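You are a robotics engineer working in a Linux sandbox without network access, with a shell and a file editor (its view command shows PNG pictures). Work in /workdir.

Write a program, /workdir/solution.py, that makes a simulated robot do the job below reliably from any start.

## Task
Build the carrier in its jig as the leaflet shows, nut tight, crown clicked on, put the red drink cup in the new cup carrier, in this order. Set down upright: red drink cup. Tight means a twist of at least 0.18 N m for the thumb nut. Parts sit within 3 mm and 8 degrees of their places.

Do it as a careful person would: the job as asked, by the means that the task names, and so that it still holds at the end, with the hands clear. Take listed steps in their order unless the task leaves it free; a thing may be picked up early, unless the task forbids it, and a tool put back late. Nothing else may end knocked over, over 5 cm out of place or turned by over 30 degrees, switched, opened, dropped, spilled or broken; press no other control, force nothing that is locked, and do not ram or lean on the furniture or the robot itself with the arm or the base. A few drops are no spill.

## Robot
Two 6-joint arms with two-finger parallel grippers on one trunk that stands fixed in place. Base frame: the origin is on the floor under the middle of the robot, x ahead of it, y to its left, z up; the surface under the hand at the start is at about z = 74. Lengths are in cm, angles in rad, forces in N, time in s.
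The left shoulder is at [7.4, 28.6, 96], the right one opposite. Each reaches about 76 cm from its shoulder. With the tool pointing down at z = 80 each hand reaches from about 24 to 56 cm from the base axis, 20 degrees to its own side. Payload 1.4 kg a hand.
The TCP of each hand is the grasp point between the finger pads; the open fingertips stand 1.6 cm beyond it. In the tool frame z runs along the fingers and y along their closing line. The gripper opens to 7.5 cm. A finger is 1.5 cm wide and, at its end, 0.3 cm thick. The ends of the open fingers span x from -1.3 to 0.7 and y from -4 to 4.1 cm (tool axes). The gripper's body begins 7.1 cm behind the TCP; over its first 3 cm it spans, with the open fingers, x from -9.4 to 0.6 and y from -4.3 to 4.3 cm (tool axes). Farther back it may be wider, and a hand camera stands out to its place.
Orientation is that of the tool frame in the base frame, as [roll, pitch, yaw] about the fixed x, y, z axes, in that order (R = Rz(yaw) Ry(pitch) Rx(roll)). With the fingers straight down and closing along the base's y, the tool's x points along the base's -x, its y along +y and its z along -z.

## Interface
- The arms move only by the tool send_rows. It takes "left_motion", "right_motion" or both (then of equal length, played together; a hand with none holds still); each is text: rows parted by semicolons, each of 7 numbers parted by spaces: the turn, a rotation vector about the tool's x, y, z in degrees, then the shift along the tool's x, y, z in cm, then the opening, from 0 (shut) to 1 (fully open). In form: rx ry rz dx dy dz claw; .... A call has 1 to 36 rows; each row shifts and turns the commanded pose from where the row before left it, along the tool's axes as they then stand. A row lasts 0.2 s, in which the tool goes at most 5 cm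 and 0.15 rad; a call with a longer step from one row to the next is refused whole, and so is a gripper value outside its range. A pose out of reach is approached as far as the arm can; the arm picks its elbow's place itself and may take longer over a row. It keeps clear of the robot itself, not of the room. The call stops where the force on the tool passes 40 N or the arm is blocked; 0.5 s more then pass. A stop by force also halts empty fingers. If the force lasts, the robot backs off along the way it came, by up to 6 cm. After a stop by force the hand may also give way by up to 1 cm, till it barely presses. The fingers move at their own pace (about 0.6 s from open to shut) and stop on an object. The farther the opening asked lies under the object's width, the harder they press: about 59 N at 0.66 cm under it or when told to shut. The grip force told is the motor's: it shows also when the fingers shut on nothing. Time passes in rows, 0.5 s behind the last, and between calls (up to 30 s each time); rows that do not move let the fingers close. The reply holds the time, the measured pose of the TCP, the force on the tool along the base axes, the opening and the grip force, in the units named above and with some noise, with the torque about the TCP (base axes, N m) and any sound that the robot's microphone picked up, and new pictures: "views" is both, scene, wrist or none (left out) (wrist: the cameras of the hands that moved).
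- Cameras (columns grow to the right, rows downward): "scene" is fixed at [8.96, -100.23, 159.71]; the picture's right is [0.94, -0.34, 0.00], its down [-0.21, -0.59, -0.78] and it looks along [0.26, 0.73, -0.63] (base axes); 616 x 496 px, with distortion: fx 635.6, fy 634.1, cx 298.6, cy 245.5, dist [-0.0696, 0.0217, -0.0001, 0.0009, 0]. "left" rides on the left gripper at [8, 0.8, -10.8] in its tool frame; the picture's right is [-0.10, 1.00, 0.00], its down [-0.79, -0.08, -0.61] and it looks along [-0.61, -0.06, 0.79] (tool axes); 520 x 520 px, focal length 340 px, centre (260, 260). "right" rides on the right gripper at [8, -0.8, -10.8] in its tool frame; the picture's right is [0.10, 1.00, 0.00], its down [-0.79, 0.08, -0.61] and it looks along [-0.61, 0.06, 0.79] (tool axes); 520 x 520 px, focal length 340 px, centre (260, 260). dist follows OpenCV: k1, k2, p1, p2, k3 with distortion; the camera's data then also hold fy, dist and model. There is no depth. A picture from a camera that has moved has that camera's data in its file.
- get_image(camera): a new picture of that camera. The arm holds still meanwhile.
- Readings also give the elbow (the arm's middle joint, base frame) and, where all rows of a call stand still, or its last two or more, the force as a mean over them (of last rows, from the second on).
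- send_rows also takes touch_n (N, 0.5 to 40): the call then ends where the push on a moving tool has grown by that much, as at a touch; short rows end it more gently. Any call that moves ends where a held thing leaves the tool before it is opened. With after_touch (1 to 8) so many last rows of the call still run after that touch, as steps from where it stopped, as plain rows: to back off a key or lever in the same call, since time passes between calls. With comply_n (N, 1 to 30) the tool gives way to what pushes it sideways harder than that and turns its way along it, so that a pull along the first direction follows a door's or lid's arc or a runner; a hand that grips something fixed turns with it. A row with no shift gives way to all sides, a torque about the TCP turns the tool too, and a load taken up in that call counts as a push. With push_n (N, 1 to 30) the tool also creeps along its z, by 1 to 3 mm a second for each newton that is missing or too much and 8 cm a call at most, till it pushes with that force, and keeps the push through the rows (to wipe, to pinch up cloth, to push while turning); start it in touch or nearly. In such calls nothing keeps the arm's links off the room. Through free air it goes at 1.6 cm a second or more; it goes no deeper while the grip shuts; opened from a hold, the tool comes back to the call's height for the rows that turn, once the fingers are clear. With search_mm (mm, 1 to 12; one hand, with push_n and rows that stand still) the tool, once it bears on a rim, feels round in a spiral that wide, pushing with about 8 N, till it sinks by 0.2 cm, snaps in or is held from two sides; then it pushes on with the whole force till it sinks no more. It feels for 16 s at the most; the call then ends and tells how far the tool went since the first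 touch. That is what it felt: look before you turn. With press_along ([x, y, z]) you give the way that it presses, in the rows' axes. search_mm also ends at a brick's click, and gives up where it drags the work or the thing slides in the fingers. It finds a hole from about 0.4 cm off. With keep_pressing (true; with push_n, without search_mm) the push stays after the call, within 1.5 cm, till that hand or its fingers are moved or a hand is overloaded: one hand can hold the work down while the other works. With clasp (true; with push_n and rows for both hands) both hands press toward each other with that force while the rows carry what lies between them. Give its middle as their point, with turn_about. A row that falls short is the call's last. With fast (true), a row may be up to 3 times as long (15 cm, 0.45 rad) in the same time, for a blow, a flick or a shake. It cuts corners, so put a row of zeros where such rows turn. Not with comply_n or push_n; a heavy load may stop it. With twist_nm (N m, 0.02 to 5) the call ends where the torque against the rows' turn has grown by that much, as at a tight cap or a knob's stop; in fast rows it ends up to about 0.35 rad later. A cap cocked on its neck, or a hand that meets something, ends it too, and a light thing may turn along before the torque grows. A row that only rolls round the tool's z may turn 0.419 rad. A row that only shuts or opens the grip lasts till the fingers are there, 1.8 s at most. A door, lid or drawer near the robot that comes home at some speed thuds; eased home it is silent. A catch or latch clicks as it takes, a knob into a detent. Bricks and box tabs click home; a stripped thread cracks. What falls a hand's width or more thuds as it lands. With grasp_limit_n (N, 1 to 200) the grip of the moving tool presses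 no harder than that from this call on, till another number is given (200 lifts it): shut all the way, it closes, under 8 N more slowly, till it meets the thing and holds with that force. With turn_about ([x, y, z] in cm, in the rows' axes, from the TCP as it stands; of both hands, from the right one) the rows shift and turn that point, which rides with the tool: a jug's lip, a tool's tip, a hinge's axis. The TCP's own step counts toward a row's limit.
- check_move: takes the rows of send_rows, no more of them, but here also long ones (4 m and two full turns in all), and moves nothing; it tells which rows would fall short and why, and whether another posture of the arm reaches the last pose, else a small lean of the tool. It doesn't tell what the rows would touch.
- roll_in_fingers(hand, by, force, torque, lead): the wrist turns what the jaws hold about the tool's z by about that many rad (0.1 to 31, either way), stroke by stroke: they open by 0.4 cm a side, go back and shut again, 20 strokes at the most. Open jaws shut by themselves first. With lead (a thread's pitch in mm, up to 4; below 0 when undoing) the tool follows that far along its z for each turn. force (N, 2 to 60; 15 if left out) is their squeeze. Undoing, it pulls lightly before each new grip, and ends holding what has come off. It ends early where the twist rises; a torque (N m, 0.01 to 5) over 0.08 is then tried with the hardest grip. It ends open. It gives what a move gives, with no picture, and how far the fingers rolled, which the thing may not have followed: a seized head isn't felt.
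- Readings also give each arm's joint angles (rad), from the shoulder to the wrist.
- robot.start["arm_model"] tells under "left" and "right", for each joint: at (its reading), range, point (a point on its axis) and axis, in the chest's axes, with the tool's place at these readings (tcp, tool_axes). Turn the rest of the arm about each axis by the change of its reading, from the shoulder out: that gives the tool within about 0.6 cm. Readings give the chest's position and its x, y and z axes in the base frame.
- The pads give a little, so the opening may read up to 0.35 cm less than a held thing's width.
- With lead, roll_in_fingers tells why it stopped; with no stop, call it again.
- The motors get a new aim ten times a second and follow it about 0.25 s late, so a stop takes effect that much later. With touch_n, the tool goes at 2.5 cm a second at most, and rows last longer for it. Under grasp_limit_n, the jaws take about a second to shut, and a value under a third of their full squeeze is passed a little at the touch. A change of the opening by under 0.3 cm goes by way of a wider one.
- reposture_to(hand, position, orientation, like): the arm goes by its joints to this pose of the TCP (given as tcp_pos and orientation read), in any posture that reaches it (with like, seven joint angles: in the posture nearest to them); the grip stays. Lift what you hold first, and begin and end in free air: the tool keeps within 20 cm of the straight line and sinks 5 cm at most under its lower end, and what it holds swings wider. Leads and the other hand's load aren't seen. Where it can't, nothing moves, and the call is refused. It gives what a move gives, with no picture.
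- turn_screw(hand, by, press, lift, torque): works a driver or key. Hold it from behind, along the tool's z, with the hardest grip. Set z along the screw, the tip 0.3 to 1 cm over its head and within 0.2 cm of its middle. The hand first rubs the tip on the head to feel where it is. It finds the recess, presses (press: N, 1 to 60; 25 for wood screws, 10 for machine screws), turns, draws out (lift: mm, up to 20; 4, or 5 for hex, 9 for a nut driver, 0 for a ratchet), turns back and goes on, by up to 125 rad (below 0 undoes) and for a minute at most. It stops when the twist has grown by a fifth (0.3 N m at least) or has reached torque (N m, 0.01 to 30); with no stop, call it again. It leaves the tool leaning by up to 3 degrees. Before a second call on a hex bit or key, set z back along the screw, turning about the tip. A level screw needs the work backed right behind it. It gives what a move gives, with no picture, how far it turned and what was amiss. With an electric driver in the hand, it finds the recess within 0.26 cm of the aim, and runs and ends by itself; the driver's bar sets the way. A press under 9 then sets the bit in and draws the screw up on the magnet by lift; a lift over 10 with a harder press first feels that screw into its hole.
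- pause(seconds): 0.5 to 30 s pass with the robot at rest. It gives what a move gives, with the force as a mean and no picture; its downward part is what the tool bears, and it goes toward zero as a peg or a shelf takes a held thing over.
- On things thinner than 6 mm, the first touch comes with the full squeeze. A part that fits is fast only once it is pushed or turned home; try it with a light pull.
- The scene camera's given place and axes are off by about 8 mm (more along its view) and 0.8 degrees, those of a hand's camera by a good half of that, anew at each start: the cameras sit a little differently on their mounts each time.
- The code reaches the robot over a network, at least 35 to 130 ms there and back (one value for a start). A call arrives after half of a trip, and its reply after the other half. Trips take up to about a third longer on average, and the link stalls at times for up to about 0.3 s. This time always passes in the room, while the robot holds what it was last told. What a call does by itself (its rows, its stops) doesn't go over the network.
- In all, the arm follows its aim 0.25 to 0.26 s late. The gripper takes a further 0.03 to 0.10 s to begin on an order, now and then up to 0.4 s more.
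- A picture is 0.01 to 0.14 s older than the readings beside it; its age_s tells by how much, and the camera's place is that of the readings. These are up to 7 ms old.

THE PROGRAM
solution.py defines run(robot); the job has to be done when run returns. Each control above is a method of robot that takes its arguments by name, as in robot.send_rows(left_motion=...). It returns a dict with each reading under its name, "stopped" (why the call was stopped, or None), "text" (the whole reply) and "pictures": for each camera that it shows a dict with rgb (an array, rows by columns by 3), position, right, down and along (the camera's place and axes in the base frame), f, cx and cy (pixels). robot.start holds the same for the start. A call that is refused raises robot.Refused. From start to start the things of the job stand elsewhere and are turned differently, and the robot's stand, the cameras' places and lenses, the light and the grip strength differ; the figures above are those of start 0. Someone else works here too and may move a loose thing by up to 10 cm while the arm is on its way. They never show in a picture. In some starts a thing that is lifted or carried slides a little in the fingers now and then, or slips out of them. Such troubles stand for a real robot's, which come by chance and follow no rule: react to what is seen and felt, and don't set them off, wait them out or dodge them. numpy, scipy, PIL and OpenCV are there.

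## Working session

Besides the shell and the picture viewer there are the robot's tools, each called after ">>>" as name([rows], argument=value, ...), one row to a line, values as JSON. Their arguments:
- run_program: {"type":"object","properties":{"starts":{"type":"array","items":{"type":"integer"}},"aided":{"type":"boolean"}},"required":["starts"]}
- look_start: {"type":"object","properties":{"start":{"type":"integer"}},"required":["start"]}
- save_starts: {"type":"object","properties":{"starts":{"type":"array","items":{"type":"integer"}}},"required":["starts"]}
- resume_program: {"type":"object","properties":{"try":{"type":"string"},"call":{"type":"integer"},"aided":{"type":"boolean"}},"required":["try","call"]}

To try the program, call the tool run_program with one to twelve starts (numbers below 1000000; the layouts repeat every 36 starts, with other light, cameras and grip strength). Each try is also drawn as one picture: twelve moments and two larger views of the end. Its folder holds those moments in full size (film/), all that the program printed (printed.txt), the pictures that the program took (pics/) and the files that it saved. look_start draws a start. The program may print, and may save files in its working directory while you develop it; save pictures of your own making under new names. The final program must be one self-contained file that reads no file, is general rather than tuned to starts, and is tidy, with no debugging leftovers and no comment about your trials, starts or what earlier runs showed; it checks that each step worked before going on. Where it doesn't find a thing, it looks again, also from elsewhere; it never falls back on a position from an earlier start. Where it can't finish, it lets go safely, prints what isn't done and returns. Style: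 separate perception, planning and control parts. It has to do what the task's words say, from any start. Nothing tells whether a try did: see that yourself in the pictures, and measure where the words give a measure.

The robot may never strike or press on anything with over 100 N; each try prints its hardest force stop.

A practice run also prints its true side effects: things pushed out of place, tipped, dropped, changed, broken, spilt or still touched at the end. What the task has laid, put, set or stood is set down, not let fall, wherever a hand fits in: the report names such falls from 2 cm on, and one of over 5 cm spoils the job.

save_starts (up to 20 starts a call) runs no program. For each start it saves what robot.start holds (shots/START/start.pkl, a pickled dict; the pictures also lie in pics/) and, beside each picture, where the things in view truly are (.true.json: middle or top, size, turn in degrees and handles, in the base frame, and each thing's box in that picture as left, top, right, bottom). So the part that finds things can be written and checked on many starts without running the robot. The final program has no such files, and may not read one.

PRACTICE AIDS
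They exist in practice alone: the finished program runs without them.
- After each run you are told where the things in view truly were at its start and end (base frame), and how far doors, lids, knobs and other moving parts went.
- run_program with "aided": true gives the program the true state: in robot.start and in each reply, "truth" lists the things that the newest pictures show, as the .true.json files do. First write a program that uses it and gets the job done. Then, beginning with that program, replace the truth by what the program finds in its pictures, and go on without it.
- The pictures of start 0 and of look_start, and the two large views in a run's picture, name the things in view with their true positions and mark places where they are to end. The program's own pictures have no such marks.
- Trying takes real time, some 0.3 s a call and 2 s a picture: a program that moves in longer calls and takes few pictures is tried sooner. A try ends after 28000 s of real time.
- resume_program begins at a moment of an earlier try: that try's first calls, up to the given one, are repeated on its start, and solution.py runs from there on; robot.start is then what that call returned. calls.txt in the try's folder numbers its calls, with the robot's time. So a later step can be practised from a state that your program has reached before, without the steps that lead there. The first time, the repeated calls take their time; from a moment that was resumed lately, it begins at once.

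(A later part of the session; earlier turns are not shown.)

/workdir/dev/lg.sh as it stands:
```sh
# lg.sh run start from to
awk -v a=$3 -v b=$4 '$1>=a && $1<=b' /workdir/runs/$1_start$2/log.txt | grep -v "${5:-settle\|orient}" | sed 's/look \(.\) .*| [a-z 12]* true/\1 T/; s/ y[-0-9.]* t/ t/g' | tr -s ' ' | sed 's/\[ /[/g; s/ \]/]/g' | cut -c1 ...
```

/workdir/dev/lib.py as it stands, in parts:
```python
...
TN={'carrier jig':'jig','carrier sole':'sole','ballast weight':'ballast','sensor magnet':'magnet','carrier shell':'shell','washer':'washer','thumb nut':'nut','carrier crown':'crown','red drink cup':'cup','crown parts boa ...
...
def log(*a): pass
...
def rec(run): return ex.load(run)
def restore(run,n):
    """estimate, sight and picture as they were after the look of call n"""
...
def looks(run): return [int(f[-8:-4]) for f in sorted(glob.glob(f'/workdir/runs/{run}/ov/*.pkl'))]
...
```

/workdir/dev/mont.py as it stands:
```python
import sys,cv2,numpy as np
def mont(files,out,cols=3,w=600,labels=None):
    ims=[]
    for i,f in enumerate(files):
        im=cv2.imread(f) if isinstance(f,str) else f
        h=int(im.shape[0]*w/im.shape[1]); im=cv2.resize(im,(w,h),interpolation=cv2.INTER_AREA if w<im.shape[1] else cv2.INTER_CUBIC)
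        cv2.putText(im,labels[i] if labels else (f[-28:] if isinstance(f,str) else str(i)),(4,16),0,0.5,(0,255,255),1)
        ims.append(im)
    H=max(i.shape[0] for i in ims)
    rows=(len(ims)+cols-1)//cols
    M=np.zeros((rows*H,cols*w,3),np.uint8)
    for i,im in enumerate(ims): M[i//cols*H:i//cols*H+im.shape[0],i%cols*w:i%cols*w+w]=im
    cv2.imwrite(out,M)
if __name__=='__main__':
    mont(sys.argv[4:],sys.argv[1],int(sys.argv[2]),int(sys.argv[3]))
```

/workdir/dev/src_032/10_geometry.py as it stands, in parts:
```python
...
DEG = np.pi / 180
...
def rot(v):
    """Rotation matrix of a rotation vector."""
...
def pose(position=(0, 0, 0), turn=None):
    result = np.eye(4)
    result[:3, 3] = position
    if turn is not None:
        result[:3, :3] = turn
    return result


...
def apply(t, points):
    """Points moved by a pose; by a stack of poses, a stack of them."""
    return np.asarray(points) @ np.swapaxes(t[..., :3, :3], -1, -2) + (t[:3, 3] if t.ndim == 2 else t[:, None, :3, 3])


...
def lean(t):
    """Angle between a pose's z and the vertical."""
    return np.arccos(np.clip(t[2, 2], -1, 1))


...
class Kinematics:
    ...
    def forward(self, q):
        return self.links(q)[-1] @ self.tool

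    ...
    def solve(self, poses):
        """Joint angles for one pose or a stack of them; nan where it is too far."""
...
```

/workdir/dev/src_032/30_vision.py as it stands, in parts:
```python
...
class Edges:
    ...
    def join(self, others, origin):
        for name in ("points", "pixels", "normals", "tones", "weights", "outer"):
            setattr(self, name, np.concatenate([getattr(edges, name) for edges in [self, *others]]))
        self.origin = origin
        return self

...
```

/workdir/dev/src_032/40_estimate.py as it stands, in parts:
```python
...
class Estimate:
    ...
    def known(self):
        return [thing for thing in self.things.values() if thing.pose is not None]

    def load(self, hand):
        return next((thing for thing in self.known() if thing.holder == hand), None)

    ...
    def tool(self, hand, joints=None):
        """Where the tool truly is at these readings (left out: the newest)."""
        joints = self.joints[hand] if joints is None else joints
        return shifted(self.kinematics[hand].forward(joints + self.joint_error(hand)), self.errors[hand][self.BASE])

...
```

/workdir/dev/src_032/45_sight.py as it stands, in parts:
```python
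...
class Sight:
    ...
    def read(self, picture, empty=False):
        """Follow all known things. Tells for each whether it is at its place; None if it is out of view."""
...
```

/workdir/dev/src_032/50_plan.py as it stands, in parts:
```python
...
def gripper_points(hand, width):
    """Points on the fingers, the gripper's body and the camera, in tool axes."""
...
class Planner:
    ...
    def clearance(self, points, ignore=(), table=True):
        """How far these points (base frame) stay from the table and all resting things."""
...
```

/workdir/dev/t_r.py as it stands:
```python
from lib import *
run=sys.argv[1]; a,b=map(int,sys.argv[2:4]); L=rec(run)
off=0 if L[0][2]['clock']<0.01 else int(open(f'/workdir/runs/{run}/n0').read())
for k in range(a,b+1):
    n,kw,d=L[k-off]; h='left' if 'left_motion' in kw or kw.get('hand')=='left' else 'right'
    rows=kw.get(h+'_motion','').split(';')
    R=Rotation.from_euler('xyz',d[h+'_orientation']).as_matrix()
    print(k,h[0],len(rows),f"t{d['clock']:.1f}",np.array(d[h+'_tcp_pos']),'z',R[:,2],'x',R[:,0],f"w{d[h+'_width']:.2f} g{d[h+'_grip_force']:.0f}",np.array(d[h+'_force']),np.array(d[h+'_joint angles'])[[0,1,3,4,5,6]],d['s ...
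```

View /workdir/dev/m1.png

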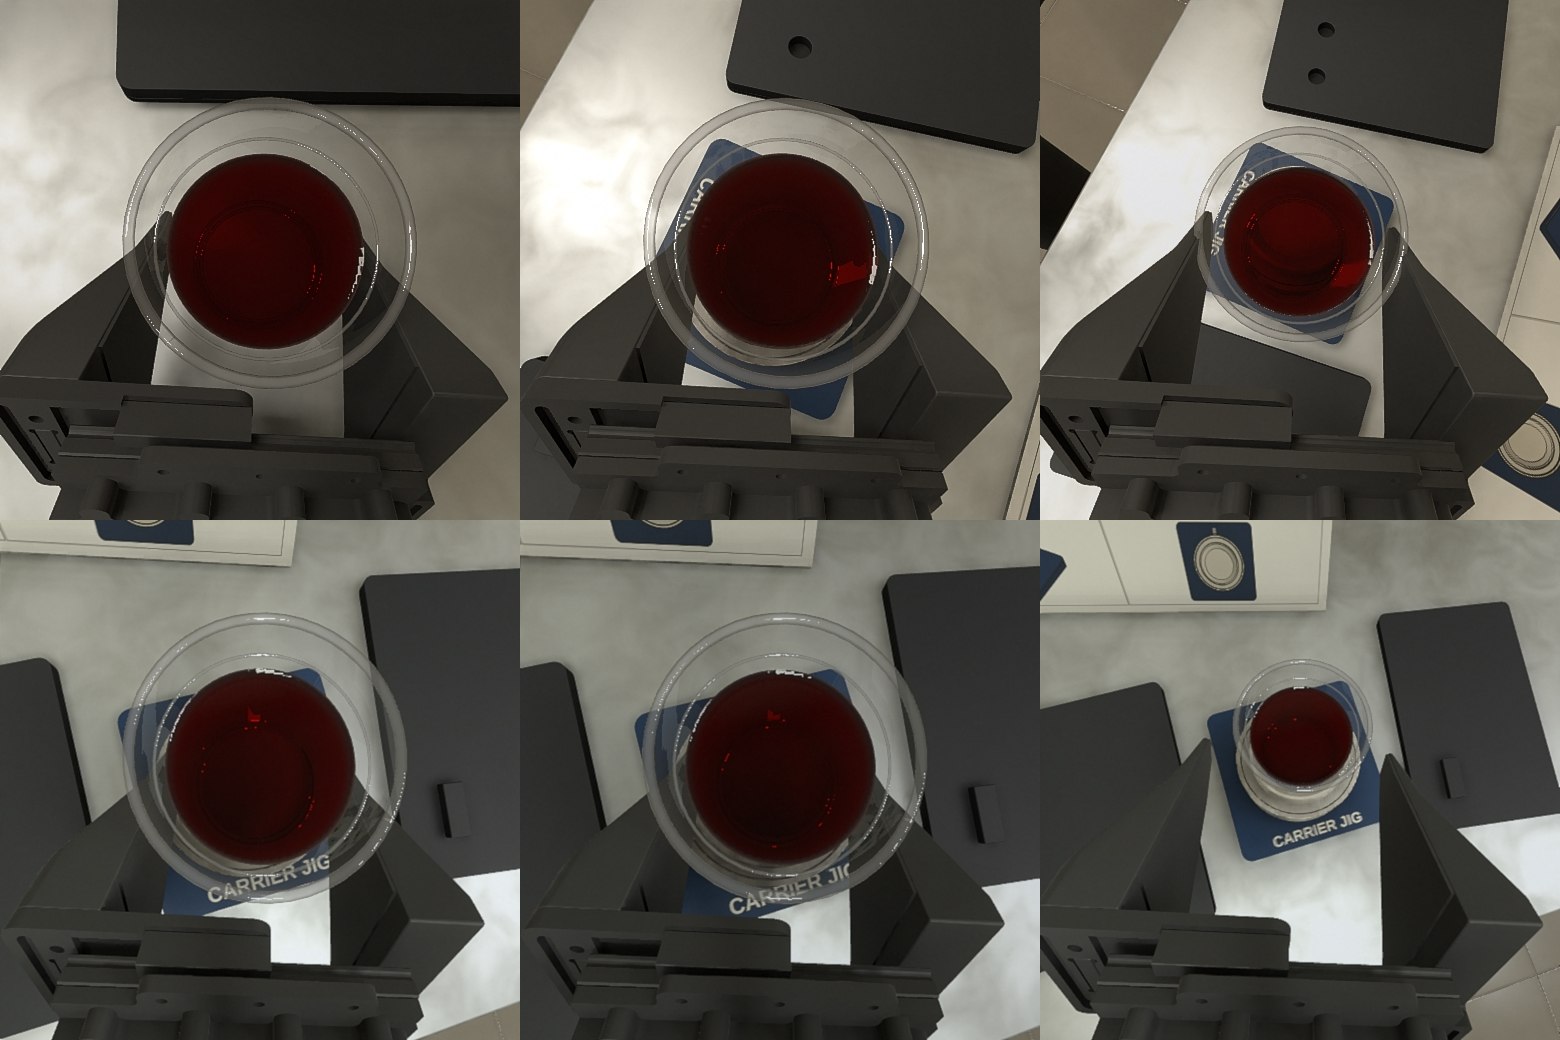

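```bash
cd /workdir/dev; cat > t_t.py <<'E'
from lib import *
run=sys.argv[1]; L=rec(run); a,b=map(int,sys.argv[2:4])
lines=open(f'/workdir/runs/{run}/log.txt').read().splitlines()
tw={}
for l in lines:
    p=l.split()
    if len(p)>1 and p[0].isdigit() and a<=int(p[0])<=b:
        if p[1]=='twist': print(f"{float(p[2]):.0f}:{p[3]}",end=' ')
        if p[1]=='stroke' and '[' in l:
            n=int(p[0]); tr={TN.get(x['name']):x for x in L[n][2].get('truth',[])}
            s=tr.get('sole'); sh=tr.get('shell'); nu=tr.get('nut')
            print('\n',n,' '.join(p[2:]),'| sole',s and (s['centre'],s['yaw'],s['tilt']),'shell',sh and (sh['centre'][2],sh['yaw'],sh['tilt']),'nut',nu and (nu['centre'][2],nu['yaw']),end=' >> ')
E
python3 t_t.py 032_start23 323 540 | cut -c1-250 | awk 'NR<12 || NR%2==0' | head -40; echo; python3 t_t.py 032_start34 343 630 | cut -c1-330 | awk 'NR<4 || NR%3==0 || NR>24'
```

```text
 327 [ 0.59 -0.45 6.8 ] 0.42 | sole ([55.3, 10.0, 77.7], -90.0, 0) shell (77.6, -101.0, 0) nut (80.1, -116.0) >> -71:0.04 
 337 [ 0.43 -0.5 6.74] 0.43 | sole ([55.3, 10.1, 77.7], -90.0, 0) shell (77.6, -101.0, 0) nut (80.1, 144.0) >> -71:0.09 
 344 [ 0.19 -0.21 6.74] 0.41 | sole ([55.3, 10.1, 77.7], -90.0, 0) shell (77.6, -102.0, 0) nut (80.1, 41.0) >> -71:0.06 
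 352 [ 0.21 -0.13 6.43] 0.4 | sole ([55.3, 10.1, 77.7], -91.0, 0) shell (77.6, -102.0, 0) nut (80.0, -50.0) >> -71:0.08 
 361 [ 0.15 -0.14 6.05] 0.36 | sole ([55.3, 10.1, 77.7], -91.0, 0) shell (77.6, -102.0, 0) nut (80.0, -140.0) >> -71:0.08 
 369 [-0.49 -0.15 6.01] 2.57 | sole ([55.0, 10.1, 78.0], -91.0, 2) shell (77.9, -103.0, 2) nut (80.2, 127.0) >> -71:0.1 
 377 [-0.61 -0.25 6.37] 2.63 | sole ([55.0, 10.2, 78.0], -92.0, 2) shell (77.9, -137.0, 2) nut (80.2, 40.0) >> -71:0.08 
 385 [-0.31 -0.89 6.91] 2.63 | sole ([55.0, 10.2, 78.0], -92.0, 2) shell (77.9, -90.0, 2) nut (80.2, -51.0) >> -71:0.06 
 394 [-0.46 -1.36 6.63] 2.66 | sole ([54.9, 10.3, 78.0], -93.0, 3) shell (77.9, -91.0, 3) nut (80.1, -142.0) >> -71:0.08 
 401 [-1. -1.19 5.92] 2.6 | sole ([55.0, 10.1, 78.0], -93.0, 2) shell (77.9, -116.0, 2) nut (80.1, 129.0) >> -71:0.08 
 409 [-1.38 -1.18 6.04] 2.64 | sole ([54.6, 10.4, 78.0], -94.0, 3) shell (77.9, -117.0, 3) nut (80.1, 38.0) >> -71:0.16 
 425 [-1.93 -0.78 5.92] 2.66 | sole ([54.6, 10.3, 78.0], -95.0, 3) shell (77.9, 163.0, 3) nut (80.0, -141.0) >> -71:0.09 
 442 [-2.14 -0.62 5.89] 2.68 | sole ([54.5, 10.4, 78.0], -96.0, 3) shell (77.9, 88.0, 3) nut (80.0, 39.0) >> -71:0.12 
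 459 [-2.41 -1.2 5.6 ] 2.69 | sole ([54.1, 10.7, 78.1], -97.0, 3) shell (78.0, -29.0, 3) nut (80.0, -142.0) >> -71:0.1 
 475 [-3.07 -1.22 5.11] 2.71 | sole ([54.1, 10.7, 78.0], -97.0, 3) shell (78.0, -29.0, 3) nut (79.9, 38.0) >> -71:0.09 
 489 [-7.89 2.39 4.16] 0.1 | sole ([53.4, 11.1, 78.1], -101.0, 0) shell (78.0, -33.0, 0) nut (79.9, -143.0) >> -71:0.05 
 505 [-7.64 1.44 4.24] 0.24 | sole ([53.2, 11.2, 78.1], -102.0, 0) shell (78.0, -34.0, 0) nut (79.8, 34.0) >> -71:0.13 
 523 [-12.06 7.53 3.02] 0.52 | sole ([52.5, 12.2, 78.1], -117.0, 0) shell (78.0, -144.0, 0) nut (79.7, -141.0) >> -71:0.19 


 348 [ 0.45 -0.18 7.02] 0.07 | sole ([50.3, 5.0, 77.7], -90.0, 0) shell (77.6, -78.0, 0) nut (80.1, 41.0) >> -80:0.07 
 355 [ 0.47 -0.31 6.82] 0.09 | sole ([50.3, 5.0, 77.7], -90.0, 0) shell (77.6, -79.0, 0) nut (80.1, -58.0) >> -80:0.06 
 377 [ 0.31 -0.31 5.88] 0.09 | sole ([50.3, 4.9, 77.7], -90.0, 0) shell (77.6, -79.0, 0) nut (80.0, 32.0) >> -80:0.09 
 399 [-0.03 -0.1 5.06] 0.07 | sole ([50.3, 5.1, 77.7], -90.0, 0) shell (77.6, -79.0, 0) nut (79.9, 124.0) >> -80:0.08 
 422 [-0.04 0.05 4.07] 0.06 | sole ([50.3, 4.9, 77.7], -89.0, 0) shell (77.6, -79.0, 0) nut (79.8, -148.0) >> -80:0.07 
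 448 [-0.27 0.28 3.16] 0.04 | sole ([50.3, 5.1, 77.7], -90.0, 0) shell (77.6, -80.0, 0) nut (79.7, -58.0) >> -80:0.17 
 472 [-0.52 0.31 2.1 ] 0.02 | sole ([50.4, 5.0, 77.7], -90.0, 0) shell (77.6, -144.0, 0) nut (79.6, 32.0) >> -80:0.09 
 519 [-0.71 0.38 1.18] 0.02 | sole ([50.4, 5.0, 77.7], -90.0, 0) shell (77.6, -145.0, 0) nut (79.5, 98.0) >> 12:0.07 4:0.07 -4:0.08 -12:0.05 -20:0.06 -28:0.08 -36:0.04 -44:0.05 -52:0.09 -60:0.08 -68:0.08 -76:0.05 -84:0.08 
 583 [-0.86 0.23 0.16] 0.02 | sole ([50.4, 5.0, 77.7], -91.0, 0) shell (77.6, -147.0, 0) nut (79.4, 147.0) >> 12:0.04 4:0.04 -4:0.05 -12:0.04 -20:0.08 -28:0.08 -36:0.09 -44:0.06 -52:0.06 -60:0.05 -68:0.05 -76:0.06 -84:0.08 
 604 [-0.97 0.13 -0.2 ] 0.02 | sole ([50.4, 5.0, 77.7], -91.0, 0) shell (77.6, -147.0, 0) nut (79.4, 45.0) >> 12:0.12 4:0.16 2:0.13 -6:0.21 -7:0.25 -9:0.26 -10:0.28 -12:0.29 -13:0.3 -15:0.37 -16:0.34 -18:0.37 -19:0.41 -21:0.43 
 627 [-0.99 0.11 -0.19] 0.24 | sole ([50.3, 5.0, 77.7], -92.0, 0) shell (77.6, -149.0, 0) nut (79.4, 5.0) >> 
 629 [-0.96 -0. -0.16] 0.11 | sole ([50.3, 5.0, 77.7], -91.0, 0) shell (77.6, -148.0, 0) nut (79.4, 6.0) >> 
```

```bash
cd /workdir/dev; grep -h "stroke [lr]" ../runs/03[12]_*/log.txt | awk '{printf "%s %s %s | ", $3,$5,$6}'; echo; python3 t_r.py 032_start23 352 372 | sed 's/ x \[[^]]*\]//' | cut -c1-150; bash lg.sh 032 23 352 372 "zzz"
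```

```text
left 8.0 100.0 | left 0.0 100.0 | left 0.0 100.0 | right 2.0 100.0 | left 0.0 100.0 | left 0.0 100.0 | left 10.0 100.0 | left 2.0 100.0 | left 0.0 100.0 | left 0.0 100.0 | left 6.0 100.0 | right 6.0 100.0 | left 6.0 100.0 | 
352 l 1 t581.7 [54.14  9.44 80.99] z [ 0.18  0.04 -0.98] w4.16 g0 [ 4.8 -2.2 -1.4] [0.37 1.16 0.7  1.13 1.67 0.87] 
353 l 3 t583.4 [54.24  9.9  80.98] z [ 0.18  0.05 -0.98] w4.16 g0 [ 1.4 -0.5 -0.2] [0.37 1.16 0.7  1.13 1.69 0.87] 
354 l 3 t584.6 [55.2   9.52 82.15] z [ 0.22  0.03 -0.97] w4.16 g0 [-1.1 -0.9 -1.6] [0.37 1.15 0.68 1.12 1.68 0.87] 
355 l 3 t585.8 [54.3   9.72 81.54] z [ 0.19  0.04 -0.98] w4.16 g0 [ 1.9 -2.3 -0.5] [0.37 1.14 0.71 1.13 1.67 0.87] 
356 l 1 t587.6 [54.35  9.55 81.58] z [ 0.19  0.03 -0.98] w2.58 g17 [ 0.5 -1.  -0.2] [0.37 1.14 0.71 1.12 1.67 0.87] 
357 l 20 t592.2 [54.16  9.99 80.66] z [ 0.08 -0.21 -0.97] w2.46 g16 [-5.   0.3  8.4] [ 0.4   1.16  0.7   1.12  1.41 -0.81] 
358 l 3 t593.4 [54.25  9.97 80.95] z [ 0.08 -0.21 -0.97] w2.46 g16 [-5.9  2.8 -1.6] [ 0.4   1.15  0.71  1.12  1.41 -0.82] 
359 l 1 t595.2 [54.37 10.06 81.03] z [ 0.08 -0.21 -0.97] w4.17 g0 [-1.9  0.7 -0.4] [ 0.4   1.15  0.7   1.12  1.41 -0.82] 
360 l 22 t600.2 [54.98  9.41 81.99] z [ 0.21  0.03 -0.98] w4.17 g0 [ 3.5 -1.4 -0.4] [0.37 1.14 0.69 1.11 1.68 0.87] 
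361 l 1 t601.0 [54.99  9.42 82.  ] z [ 0.21  0.03 -0.98] w4.17 g0 [ 3.3 -1.3 -1.5] [0.37 1.14 0.69 1.12 1.68 0.87] 
362 l 3 t602.6 [54.68  9.63 81.69] z [ 0.2   0.04 -0.98] w4.17 g0 [ 0.5 -0.6  1.4] [0.37 1.15 0.69 1.13 1.68 0.87] 
363 l 3 t603.7 [54.52  9.7  81.58] z [ 0.2   0.04 -0.98] w4.17 g0 [-4.9  1.7  0.4] [0.37 1.15 0.7  1.13 1.68 0.87] 
364 l 1 t605.7 [54.49  9.68 81.16] z [ 0.19  0.04 -0.98] w2.58 g16 [-4.2 -0.5  1.6] [0.37 1.16 0.68 1.13 1.68 0.87] 
365 l 19 t610.1 [54.05 10.02 80.95] z [ 0.08 -0.21 -0.97] w2.46 g16 [-5.6  2.2  0.6] [ 0.4   1.14  0.73  1.11  1.41 -0.82] 
366 l 3 t611.3 [54.   10.1  81.68] z [ 0.08 -0.21 -0.97] w2.46 g16 [-5.5  2.1 -6.3] [ 0.4   1.13  0.72  1.13  1.41 -0.83] 
367 l 1 t612.1 [54.27  9.95 82.14] z [ 0.09 -0.21 -0.97] w4.16 g0 [-2.7  0.9 -1.2] [ 0.4   1.13  0.7   1.14  1.41 -0.83] 
368 l 22 t617.2 [54.31  9.44 81.4 ] z [ 0.19  0.04 -0.98] w4.16 g0 [-4.2  1.2  0.1] [0.37 1.15 0.69 1.13 1.68 0.87] 
369 l 1 t618.0 [54.32  9.44 81.4 ] z [ 0.19  0.04 -0.98] w4.16 g0 [-3.2  1.5  0.4] [0.37 1.16 0.69 1.13 1.68 0.87] 
370 l 3 t619.7 [54.51  9.9  81.31] z [ 0.19  0.04 -0.98] w4.16 g0 [ 6.2 -2.  -0.8] [0.36 1.14 0.71 1.11 1.68 0.86] 
371 l 3 t620.9 [54.46  9.64 81.46] z [ 0.2   0.04 -0.98] w4.16 g0 [-1.2 -0.6 -1.6] [0.37 1.14 0.72 1.11 1.68 0.86] 
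372 l 1 t622.7 [54.53  9.6  81.5 ] z [ 0.2   0.03 -0.98] w2.59 g17 [ 2.2 -1.6  0.1] [0.37 1.14 0.72 1.1  1.67 0.86] 
 352 l T [0. 0.1 6.] t0 est [-0.17 0.08 6.05] t1.4
 352 stroke [0.21 -0.13 6.43] 0.4
 355 take [-2.51 -0.25 -0.46]
 357 twist -71.42 0.08 -1.07 2.46 [-5. 0.3 8.4] [-2.62 2.62 -6.93]
 361 l T [0. 0.1 6.] t0 est [-0.12 0.08 6.01] t1.4
 361 stroke [0.15 -0.14 6.05] 0.36
 363 take [0.39 -0.49 2.51]
 365 twist -71.42 0.08 -0.92 2.46 [-5.6 2.2 0.6] [-4.45 2.56 -5.39]
 369 l T [-0.2 0.1 6.2] t2 est [-0.22 0.19 6.] t1.6
 369 stroke [-0.49 -0.15 6.01] 2.57
 371 take [0.26 1.54 -0.14]
```

```bash
cd /workdir/dev; python3 - <<'E'
from lib import *
for run,ns in (('032_start23',(25,75,200,300,327,337,344,352,361,369,401)),('032_start34',(348,399,448,519))):
    for n in ns:
        n=min(looks(run),key=lambda k:abs(k-n))
        S=pickle.load(open(f'/workdir/runs/{run}/ov/{n:04d}.pkl','rb')); h='left' if '23' in run else 'right'; a=S['arm '+h]
        print(n,a['lag'][1]/DEG,a['lag'][-1]/DEG,'aim-q',(a['aim']-S['est']['joints'][h])/DEG)
E
```

```text
25 [0.4  1.17 0.71 1.17 0.87 0.73] [0.56 1.65 1.01 1.17 0.73 0.77] aim-q [ 0.39 -1.86  0.53 -1.7   0.83 -0.46]
74 [0.21 1.19 0.7  0.67 0.8  0.86] [0.34 2.14 0.16 1.1  0.78 0.93] aim-q [-0.26  1.19  0.86 -1.13  0.73  0.99]
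200 [0.32 1.68 0.55 0.88 1.03 0.92] [0.39 1.96 0.73 1.36 0.71 0.79] aim-q [-0.26  1.67  0.92 -1.6   0.95  1.1 ]
300 [0.67 1.28 0.52 1.5  1.1  1.08] [0.03 1.33 1.35 1.13 0.61 0.55] aim-q [ 0.05  1.55  0.49 -1.19 -0.48  0.94]
327 [0.51 1.48 0.94 1.41 0.85 0.88] [0.39 1.85 1.54 1.55 0.78 0.51] aim-q [-0.38  1.18  1.18 -1.6   0.75  0.72]
337 [ 0.36  1.64 -0.22  1.64  0.74  0.77] [0.43 1.55 1.33 0.49 0.78 0.42] aim-q [-0.45 -1.33 -1.51  1.96  0.66  0.76]
344 [ 0.36  1.64 -0.27  1.93  0.79  0.81] [0.43 1.54 1.41 0.49 0.78 0.42] aim-q [-0.46 -1.54 -1.07  2.07  0.72  0.73]
352 [ 0.31  1.84 -0.22  1.7   0.99  1.04] [0.32 1.59 2.11 0.49 0.78 0.42] aim-q [-0.32 -1.86 -0.24  1.55  1.03  1.18]
361 [ 0.31  1.84 -0.29  1.72  0.87  0.91] [0.29 1.61 1.14 0.65 0.63 0.36] aim-q [-0.25 -1.45 -0.95  1.75  0.89  0.76]
369 [ 0.31  1.99 -0.29  1.7   0.85  0.92] [0.34 1.61 1.49 0.65 0.63 0.29] aim-q [-0.37  1.89 -1.45  1.56  0.73  0.94]
401 [ 0.21  2.24 -0.03  1.97  1.12  1.21] [0.27 1.37 2.24 0.6  0.49 0.37] aim-q [-0.22  2.35 -2.23  1.54  1.22  1.3 ]
348 [0.31 1.67 0.96 0.81 0.64 0.75] [0.44 1.69 1.32 0.85 1.14 0.66] aim-q [-0.52 -1.26  1.39  0.65  0.3  -0.66]
399 [0.31 1.67 0.96 0.81 0.64 0.75] [0.44 1.69 1.32 0.85 1.14 0.66] aim-q [-0.52 -1.26  1.39  0.65  0.3  -0.66]
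448 [0.31 1.67 0.96 0.81 0.64 0.75] [0.44 1.69 1.32 0.85 1.14 0.66] aim-q [-0.52 -1.26  1.39  0.65  0.3  -0.66]
519 [0.31 1.67 0.96 0.81 0.64 0.75] [0.44 1.69 1.32 0.85 1.14 0.66] aim-q [-0.52 -1.26  1.39  0.65  0.3  -0.66]
```

```bash
cd /workdir/dev; bash lg.sh 032 34 684 760 "creep" | cut -c1-120; python3 - <<'E'
from lib import *
L=rec('032_start34'); last=None
for k in range(680,len(L)):
    tr={TN.get(x['name']):x for x in L[k][2].get('truth',[]) or []}
    s=tr.get('shell')
    if s and (s['centre'],s['tilt'])!=last: last=(s['centre'],s['tilt']); print(k,last,s['yaw'],end=' | ')
E
```

```text
 684 l T [0.1 0. 6.] t0 est [0.09 0.01 6.] t0.1
 684 clicked [0.11 -0.07 -0.23] 0.14
 684 seated? crown [0.11 -0.07 -0.23] 0.07 0.0
 684 ===== cup clock 1150 real 1696
 684 seated? cup [17.63 -379.31 -67.46] 0.14 0.0
 684 seated? cup [17.63 -379.31 -67.46] 0.14 0.0
 684 move cup right 8.6 45.0
 687 r T [6.2 -37.4 4.1] t0 est [6.1 -37.46 4.11] t0.0
 689 r T [6.2 -37.4 4.1] t0 est [6.09 -37.46 4.11] t0.0
 691 r T [6.2 -37.4 4.1] t0 est [6.09 -37.46 4.11] t0.0
 697 r T [6.2 -37.4 4.1] t0 est [6.09 -37.46 4.11] t0.1
 697 before grip [1.62 -0.58 -0.39] [0.2 0.4 2.]
 698 gripped 6.54 [-2.7 -0.6 2.9]
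 699 r T [6.1 -37.4 4.1] t0 est [6.07 -37.48 3.85] t0.5
 701 r T [5.9 -37.5 5.6] t1 est [5.75 -37.56 5.3] t1.3
 704 r T [0.2 -0.1 15.] t2 est [0.28 -0.19 14.87] t1.3
 706 r T [0.7 0.4 14.6] t4 est [0.7 0.4 14.44] t3.4
 706 ===== over cup clock 1196 real 1752
 708 r T [0.5 0.6 14.6] t4 est [0.56 0.55 14.41] t3.4
 722 hover [7.48 9.81 33.13] [-1.1 0.9 12.1]
 724 r T [1.3 1.8 14.3] t10 est [1.34 1.73 14.06] t9.3
 724 pressed [16.9 22.31 32.01] [-2.1 -1.5 11.8]
 726 r T [1. 1.5 14.4] t7 est [0.95 1.47 14.36] t6.1
 740 hover [8.36 11.92 31.4] [-1. 1.6 13.8]
 742 r T [1. 1.2 14.3] t7 est [0.94 1.2 14.15] t6.8
 742 pressed [11.7 15.62 32.58] [-2.5 -0.1 13.9]
 744 r T [0.7 0.7 14.3] t4 est [0.66 0.66 14.2] t3.7
 758 hover [8.65 16.02 32.44] [-0.3 4.4 14.3]
 760 r T [0.8 1.9 14.] t7 est [0.83 1.85 13.92] t7.0
 760 pressed [9.9 22.46 30.34] [-2.8 2.6 13.9]
680 ([49.6, 5.0, 77.6], 0) -149.0 | 702 ([44.8, 10.9, 80.8], 90) -144.0 | 705 ([45.2, 11.3, 80.9], 91) -144.0 | 707 ([45.2, 11.4, 80.9], 92) -144.0 | 708 ([45.1, 11.4, 80.9], 92) -144.0 | 712 ([45.2, 11.6, 80.9], 93) -145.0 | 713 ([45.3, 11.6, 80.9], 93) -145.0 | 723 ([45.6, 12.1, 81.0], 95) -148.0 | 725 ([45.5, 11.9, 81.0], 94) -145.0 | 727 ([45.4, 11.8, 80.9], 94) -145.0 | 728 ([45.4, 11.8, 80.9], 93) -144.0 | 729 ([45.4, 11.7, 80.9], 93) -144.0 | 735 ([45.5, 11.7, 80.9], 93) -144.0 | 741 ([45.6, 11.9, 80.9], 93) -145.0 | 743 ([45.5, 11.6, 80.9], 92) -143.0 | 745 ([45.4, 11.5, 80.9], 92) -143.0 | 748 ([45.5, 11.5, 80.9], 92) -143.0 | 749 ([45.5, 11.4, 80.8], 90) -142.0 | 751 ([45.6, 11.6, 80.9], 92) -144.0 | 752 ([45.6, 11.7, 80.9], 92) -144.0 | 753 ([45.7, 11.6, 80.9], 92) -144.0 | 754 ([45.6, 11.4, 80.8], 91) -142.0 | 755 ([45.5, 12.0, 80.9], 95) -144.0 | 756 ([45.5, 12.0, 80.9], 96) -144.0 | 758 ([45.6, 12.0, 80.9], 96) -144.0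 | 759 ([45.6, 12.2, 80.9], 97) -145.0 | 761 ([45.6, 11.6, 80.9], 92) -145.0 | 762 ([45.7, 11.6, 80.9], 92) -145.0 | 763 ([45.6, 11.7, 80.9], 93) -145.0 | 764 ([45.6, 11.9, 80.9], 94) -145.0 | 766 ([45.6, 11.9, 80.9], 95) -145.0 | 767 ([45.6, 11.9, 80.9], 94) -145.0 | 772 ([45.6, 11.8, 80.9], 93) -145.0 | 773 ([45.7, 11.8, 80.9], 93) -145.0 | 777 ([45.8, 12.0, 80.9], 94) -146.0 | 779 ([45.8, 11.9, 80.9], 93) -146.0 | 780 ([45.8, 11.8, 80.9], 93) -146.0 | 782 ([45.8, 11.8, 80.9], 92) -145.0 | 783 ([45.9, 11.8, 80.9], 92) -145.0 | 785 ([45.9, 11.6, 80.8], 91) -145.0 | 786 ([45.9, 11.6, 80.8], 90) -145.0 | 789 ([45.9, 11.6, 80.8], 91) -145.0 | 793 ([45.9, 11.7, 80.8], 91) -145.0 | 795 ([45.9, 12.7, 80.9], 100) -146.0 | 797 ([45.9, 12.2, 80.9], 95) -145.0 | 798 ([45.9, 12.1, 80.9], 95) -145.0 | 799 ([46.0, 12.1, 80.9], 94) -145.0 | 800 ([46.0, 12.0, 80.9], 93) -145.0 | 803 ([46.0, 11.7, 80.8], 90) -145.0 | 804 ([46.0, 11.7, 80.8], 91) -145.0 | 805 ([46.0, 11.8, 80.8], 91) -145.0 | 809 ([46.0, 11.8, 80.9], 91) -145.0 | 810 ([46.0, 11.8, 80.9], 92) -145.0 | 812 ([46.1, 11.8, 80.9], 92) -145.0 | 813 ([46.1, 12.2, 80.9], 94) -147.0 | 814 ([46.1, 12.2, 80.9], 95) -147.0 | 815 ([46.1, 12.1, 80.9], 94) -148.0 | 821 ([46.0, 12.0, 80.9], 93) -146.0 | 831 ([46.1, 12.3, 80.9], 96) -147.0 | 833 ([46.1, 11.9, 80.8], 91) -147.0 | 835 ([46.2, 11.8, 80.8], 90) -147.0 | 849 ([46.3, 12.2, 80.9], 94) -149.0 | 851 ([46.3, 11.8, 80.8], 90) -150.0 | 855 ([46.3, 11.8, 80.8], 91) -150.0 | 858 ([46.2, 11.8, 80.8], 90) -149.0 | 859 ([46.2, 11.8, 80.8], 91) -149.0 | 861 ([46.3, 11.8, 80.8], 91) -150.0 | 862 ([46.2, 11.8, 80.8], 90) -149.0 | 863 ([46.3, 11.8, 80.8], 91) -150.0 | 864 ([46.3, 11.9, 80.8], 91) -150.0 | 867 ([46.3, 12.2, 80.9], 94) -150.0 | 869 ([46.2, 12.2, 80.9], 94) -150.0 | 871 ([46.3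, 12.1, 80.9], 93) -149.0 | 872 ([46.3, 12.0, 80.9], 92) -149.0 | 873 ([46.4, 12.0, 80.8], 92) -149.0 | 875 ([46.4, 11.9, 80.8], 91) -149.0 | 877 ([46.4, 11.8, 80.8], 90) -149.0 | 880 ([46.3, 11.7, 80.8], 90) -149.0 | 885 ([46.4, 12.3, 80.9], 95) -149.0 | 887 ([46.4, 11.8, 80.8], 90) -149.0 | 889 ([46.5, 11.8, 80.8], 90) -149.0 | 903 ([46.6, 11.8, 80.8], 90) -150.0 | 905 ([46.5, 11.9, 80.8], 91) -150.0 | 921 ([46.6, 12.1, 80.9], 94) -150.0 | 923 ([46.6, 11.8, 80.8], 91) -150.0 | 925 ([46.6, 11.8, 80.8], 90) -150.0 | 928 ([46.7, 11.8, 80.8], 90) -150.0 | 939 ([46.8, 11.8, 80.8], 91) -151.0 | 941 ([46.8, 11.8, 80.8], 90) -151.0 | 945 ([46.9, 11.8, 80.8], 90) -151.0 | 946 ([46.9, 11.8, 80.8], 91) -151.0 | 947 ([46.9, 11.8, 80.8], 90) -151.0 | 957 ([47.0, 11.9, 80.8], 91) -152.0 | 960 ([47.0, 11.7, 80.8], 90) -153.0 | 962 ([45.4, 11.0, 80.8], 90) -156.0 | 986 ([46.3, 10.4, 81.1], 82) -163.0 | 987 ([46.4, 10.4, 81.1], 82) -164.0 | 988 ([47.6, 9.4, 80.9], 79) -169.0 | 990 ([47.8, 9.3, 80.9], 78) -169.0 | 991 ([47.9, 9.2, 80.9], 77) -169.0 | 992 ([47.9, 9.2, 80.8], 77) -170.0 | 993 ([48.0, 9.2, 80.8], 77) -170.0 | 996 ([48.0, 9.1, 80.8], 77) -170.0 | 1003 ([48.0, 9.0, 80.8], 77) -169.0 | 1004 ([48.3, 5.1, 79.4], 24) -172.0 | 1005 ([48.4, 5.1, 79.4], 24) -171.0 | 1006 ([49.6, 4.8, 77.8], 2) -161.0 | 
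```

```bash
cd /workdir/dev; python3 t_r.py 032_start34 699 706 | cut -c1-170; cat > t_route.py <<'E'
from lib import *
run,n=sys.argv[1],int(sys.argv[2])
E,S,pic,d=restore(run,n); h=pic.hand; P=Planner(E); L=rec(run)
st=pickle.load(open(f'/workdir/runs/{run}/ov/{n:04d}.pkl','rb')); K=E.kinematics[h]
T=K.forward(st['arm '+h]['aim']); cup=E.load(h); i=0
body=gripper_points(h,6.5)
for k in range(n+1,n+4):
    kw=L[k][1]
    if kw.get('views'): break
    for row in kw[h+'_motion'].split(';'):
        v=np.array(row.split(),float); T=T@pose(v[3:6],rot(v[:3]*DEG)); q=K.solve(T); t=E.tool(h,q); i+=1
        if i%2: print(k,i,(t@cup.pose)[:3,3],f"lean {lean(t@cup.pose)/DEG:.0f} cup {P.clearance(apply(t@cup.pose,cup.shape.points)):.1f} hand {P.clearance(apply(t,body)):.1f}",q)
print({t.name:(t.pose[:3,3],t.built) for t in E.known() if t.name in('crown','shell','jig')})
E
python3 t_route.py 032_start34 701
```

```text
699 r 1 t1180.9 [ 55.53 -32.69  77.69] z [ 0.11 -0.7  -0.7 ] x [ 0.11 -0.7   0.71] w6.54 g8 [-1.9  0.6  2.7] [ 0.25  1.23  1.04  0.96  2.36 -1.44] 
700 r 7 t1183.0 [ 55.31 -32.75  79.35] z [ 0.1 -0.7 -0.7] x [ 0.11 -0.69  0.71] w6.54 g8 [ 5.3  2.  -3.8] [ 0.25  1.19  1.06  1.    2.36 -1.44] 
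701 r 1 t1183.8 [ 55.31 -32.76  79.36] z [ 0.1 -0.7 -0.7] x [ 0.11 -0.69  0.71] w6.54 g8 [ 5.7  2.4 -4.2] [ 0.25  1.19  1.06  1.    2.36 -1.44] 
702 r 36 t1191.8 [49.7   4.98 89.  ] z [ 0.63 -0.26 -0.73] x [ 0.66 -0.31  0.69] w6.54 g8 [ 2.1  4.6 -1.9] [ 0.93  1.    1.    0.91  2.3  -1.87] 
703 r 1 t1192.6 [49.69  5.03 89.01] z [ 0.64 -0.26 -0.73] x [ 0.66 -0.31  0.69] w6.54 g8 [ 1.9  3.7 -3.1] [ 0.93  1.    1.    0.91  2.3  -1.87] 
704 r 1 t1193.4 [49.7   5.04 89.02] z [ 0.64 -0.26 -0.73] x [ 0.66 -0.31  0.69] w6.54 g8 [ 3.7  3.5 -2.6] [ 0.93  1.    1.    0.91  2.3  -1.87] 
705 r 7 t1195.7 [50.05  5.57 88.33] z [ 0.67 -0.24 -0.7 ] x [ 0.62 -0.34  0.71] w6.53 g8 [0.5 1.2 3.9] [ 0.94  1.02  1.03  0.81  2.33 -1.86] 
706 r 1 t1196.5 [50.06  5.58 88.33] z [ 0.67 -0.24 -0.7 ] x [ 0.62 -0.34  0.71] w6.53 g8 [0.9 0.3 4. ] [ 0.94  1.02  1.03  0.81  2.33 -1.86] 
702 1 [ 55.35 -32.    77.45] lean 1 cup 3.6 hand 5.6 [ 0.27  1.14  1.06  1.03  2.37 -1.45]
702 3 [ 56.99 -30.67  78.13] lean 3 cup 4.2 hand 6.2 [ 0.28  1.14  1.04  0.98  2.37 -1.46]
702 5 [ 57.31 -28.85  78.65] lean 3 cup 4.8 hand 6.7 [ 0.32  1.13  1.04  0.98  2.37 -1.48]
702 7 [ 57.58 -26.88  79.21] lean 3 cup 5.3 hand 7.2 [ 0.35  1.12  1.03  0.98  2.37 -1.5 ]
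702 9 [ 57.79 -24.72  79.82] lean 3 cup 5.9 hand 7.8 [ 0.39  1.11  1.03  0.97  2.37 -1.53]
702 11 [ 57.9  -22.35  80.48] lean 3 cup 6.6 hand 8.5 [ 0.43  1.1   1.03  0.97  2.37 -1.55]
702 13 [ 57.9  -19.81  81.2 ] lean 3 cup 7.3 hand 9.2 [ 0.48  1.08  1.02  0.96  2.37 -1.58]
702 15 [ 57.54 -16.63  81.34] lean 3 cup 7.4 hand 6.0 [ 0.52  1.07  1.02  0.96  2.33 -1.61]
702 17 [ 57.22 -13.84  82.09] lean 4 cup 8.2 hand 5.4 [ 0.57  1.06  1.02  0.95  2.33 -1.64]
702 19 [ 56.74 -11.04  82.85] lean 4 cup 8.9 hand 11.1 [ 0.62  1.04  1.01  0.94  2.33 -1.68]
702 21 [56.11 -8.31 83.6 ] lean 4 cup 9.7 hand 11.8 [ 0.67  1.03  1.01  0.94  2.32 -1.71]
702 23 [55.35 -5.72 84.32] lean 4 cup 5.0 hand 12.5 [ 0.72  1.02  1.01  0.93  2.32 -1.74]
702 25 [54.52 -3.3  85.  ] lean 4 cup 11.1 hand 13.2 [ 0.76  1.01  1.    0.92  2.32 -1.76]
702 27 [53.64 -1.11 85.62] lean 4 cup 11.7 hand 13.8 [ 0.8   0.99  1.    0.92  2.32 -1.79]
702 29 [52.74  0.87 86.19] lean 4 cup 12.2 hand 14.4 [ 0.84  0.99  1.    0.91  2.31 -1.81]
702 31 [51.85  2.65 86.71] lean 4 cup 12.8 hand 14.9 [ 0.87  0.98  1.    0.91  2.31 -1.83]
702 33 [50.96  4.26 87.18] lean 4 cup 13.2 hand 15.4 [ 0.9   0.97  0.99  0.9   2.31 -1.85]
702 35 [50.07  5.75 87.63] lean 4 cup 13.7 hand 15.8 [ 0.93  0.96  0.99  0.9   2.31 -1.87]
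703 37 [49.61  6.44 87.84] lean 4 cup 13.9 hand 16.0 [ 0.94  0.96  0.99  0.9   2.31 -1.88]
{'jig': (array([49.31,  4.96, 74.  ]), False), 'shell': (array([49.38,  4.98, 75.61]), np.True_), 'crown': (array([49.39,  4.98, 78.21]), np.True_)}
```

```bash
cd /workdir/dev; bash lg.sh 032 32 231 272 "zzz" | cut -c1-120; python3 - <<'E'
from lib import *
for run,name,ns in (('032_start32','shell',range(0,232)),('032_start27','sole',range(0,25))):
    last=None
    for n in looks(run):
        if n in ns:
            S=pickle.load(open(f'/workdir/runs/{run}/ov/{n:04d}.pkl','rb')); t=S['thing '+name]
            tr=[x for x in rec(run)[n][2]['truth'] if TN.get(x['name'])==name]
            s=None if t['pose'] is None else (tuple(np.round(t['pose'][:3,3],1).tolist()),round(lean(t['pose'])/DEG),t['misses'])
            if s!=last and (last is None or s is None or np.abs(np.array(s[0])-last[0]).max()>.25 or s[1:]!=last[1:]): print(n,s,t['sightings'],tr and tr[0]['centre']); last=s
E
```

```text
 231 r T [0.1 -2.6 2.6] t0 est [0.09 -2.56 2.59] t1.2
 231 seated? magnet 2 [1.2 0.1 0.31] 0.59 0.0
 231 ===== shell clock 391 real 548
 231 seated? shell [138.26 102.15 -8.58] 5.94 0.0
 231 seated? shell [138.26 102.15 -8.58] 5.94 0.0
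 231 relay any left 6.8
 234 l T [13.8 10.1 2.6] t7 est [13.88 10.18 2.62] t6.6
 236 l T [13.8 10.1 2.6] t7 est [13.91 10.18 2.6] t6.9
 238 l T [13.8 10.1 2.6] t7 est [13.9 10.17 2.57] t7.0
 242 creep [-2.12 -1.9 -1.42]
 247 creep [0.79 -0.74 3.17]
 250 l T [13.9 10.2 2.8] t9 est [13.9 10.16 2.56] t7.0
 251 l T [13.9 10.2 2.8] t9 est [13.9 10.17 2.56] t7.0
 251 TROUBLE the shell is not as it was
 255 l T [14.1 10.8 2.6] t7 est [14.22 10.82 2.57] t6.9
 255 seated? shell [140.09 109.38 -9.25] 6.71 0.0
 255 seated? shell [140.09 109.38 -9.25] 6.71 0.0
 255 relay any left 7.4
 257 l T [14.1 10.8 2.6] t7 est [14.23 10.81 2.56] t7.0
 259 l T [14.1 10.8 2.6] t7 est [14.22 10.84 2.57] t6.9
 261 l T [14.1 10.8 2.6] t7 est [14.21 10.83 2.53] t6.9
 265 creep [0.43 -0.8 2.79]
 269 l T [14. 10.6 2.8] t9 est [14.21 10.83 2.53] t6.9
 270 l T [14. 10.6 2.8] t9 est [14.21 10.83 2.53] t6.9
 270 TROUBLE the shell is not as it was
5 ((60.9, 25.2, 75.0), 0, 0) 1 [60.7, 23.8, 77.2]
7 ((62.2, 24.1, 75.1), 0, 0) 2 [60.7, 23.8, 77.2]
14 ((61.8, 23.9, 75.0), 0, 0) 4 [60.7, 23.8, 77.2]
102 ((61.5, 24.1, 75.2), 0, 1) 10 [68.3, 15.1, 76.6]
104 ((61.5, 24.1, 75.2), 0, 2) 10 [68.3, 15.1, 76.6]
189 ((61.5, 24.0, 75.2), 0, 3) 10 [68.3, 15.1, 76.6]
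231 ((69.0, 15.5, 74.6), 6, 0) 1 [68.3, 15.1, 76.6]
9 ((52.7, 39.3, 74.0), 0, 0) 1 [51.1, 39.4, 77.7]
14 ((52.1, 39.3, 74.0), 0, 0) 2 [51.1, 39.4, 77.7]
23 ((52.0, 39.3, 74.0), 0, 1) 2 [51.1, 39.4, 77.7]
24 ((51.1, 39.1, 75.2), 0, 0) 1 [51.1, 39.4, 77.7]
```

```bash
cd /workdir/dev; cat > t_moved.py <<'E'
from lib import *
# things that changed place while not being the focus
for run in sys.argv[1:]:
    L=rec(run); lines=open(f'/workdir/runs/{run}/log.txt').read().splitlines()
    marks=[(int(l.split()[0]),l.split()[2]) for l in lines if '=====' in l and 'over' not in l]
    last={}; out=[]
    for k,(n,kw,d) in enumerate(L):
        f=([m for a,m in marks if a<k] or ['start'])[-1]; f={'tighten':'nut','click':'crown'}.get(f,f)
        for x in d.get('truth') or []:
            nm=TN.get(x['name'])
            if not nm or nm=='magnet': continue
            if nm in last:
                k0,c0,f0=last[nm]; dd=np.array(x['centre'])-c0
                order=['start','sole','ballast','magnet','shell','washer','nut','crown','cup']
                between=order[order.index(f0):order.index(f)+1]
                if np.linalg.norm(dd)>0.45 and nm not in between and len(out)<6: out.append(f"{nm} {k0}-{k} {f} {dd} t{x['tilt']}")
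            last[nm]=(k,np.array(x['centre']),f)
    if out: print(run,' | '.join(out))
    rec.cache_clear()
E
python3 t_moved.py $(cd ../runs; ls -d 03[012]_*)
```

```text
030_start13 crown board 271-272 washer [-0.1 -0.7  0. ] t0
030_start14 ballast 822-823 nut [-0.4 -0.3  0. ] t3 | shell 822-823 nut [-0.4 -0.3  0. ] t3 | washer 822-823 nut [-0.4 -0.3  0. ] t3 | ballast 823-824 nut [-0.5 -0.2  0. ] t4 | shell 823-824 nut [-0.4 -0.3  0.1] t4 | sole 841-842 nut [-0.5 -0.2  0. ] t1
032_start23 sole 365-366 nut [-0.3  0.   0.5] t1 | ballast 365-366 nut [-0.3  0.1  0.5] t1 | shell 365-366 nut [-0.2  0.1  0.6] t1 | washer 365-366 nut [-0.3  0.1  0.5] t1 | shell 390-391 nut [-0.1  0.   0.5] t2 | shell 391-392 nut [ 0.   0.  -0.5] t3
032_start24 shell 77-78 ballast [-3.3  5.1  0. ] t0 | shell 93-94 ballast [ 1.9 -3.3  0. ] t0
032_start32 shell 38-39 sole [ 7.6 -8.7 -0.6] t7
032_start34 sole 701-702 cup [-5.1  6.3  3.6] t90 | ballast 701-702 cup [-3.9  4.6  4.6] t90 | shell 701-702 cup [-4.8  5.9  3.2] t90 | washer 701-702 cup [-5.2  6.5  2.5] t90 | nut 701-702 cup [-5.7  7.3  1.4] t90 | crown 701-702 cup [-6.2  7.8  0.8] t90
```

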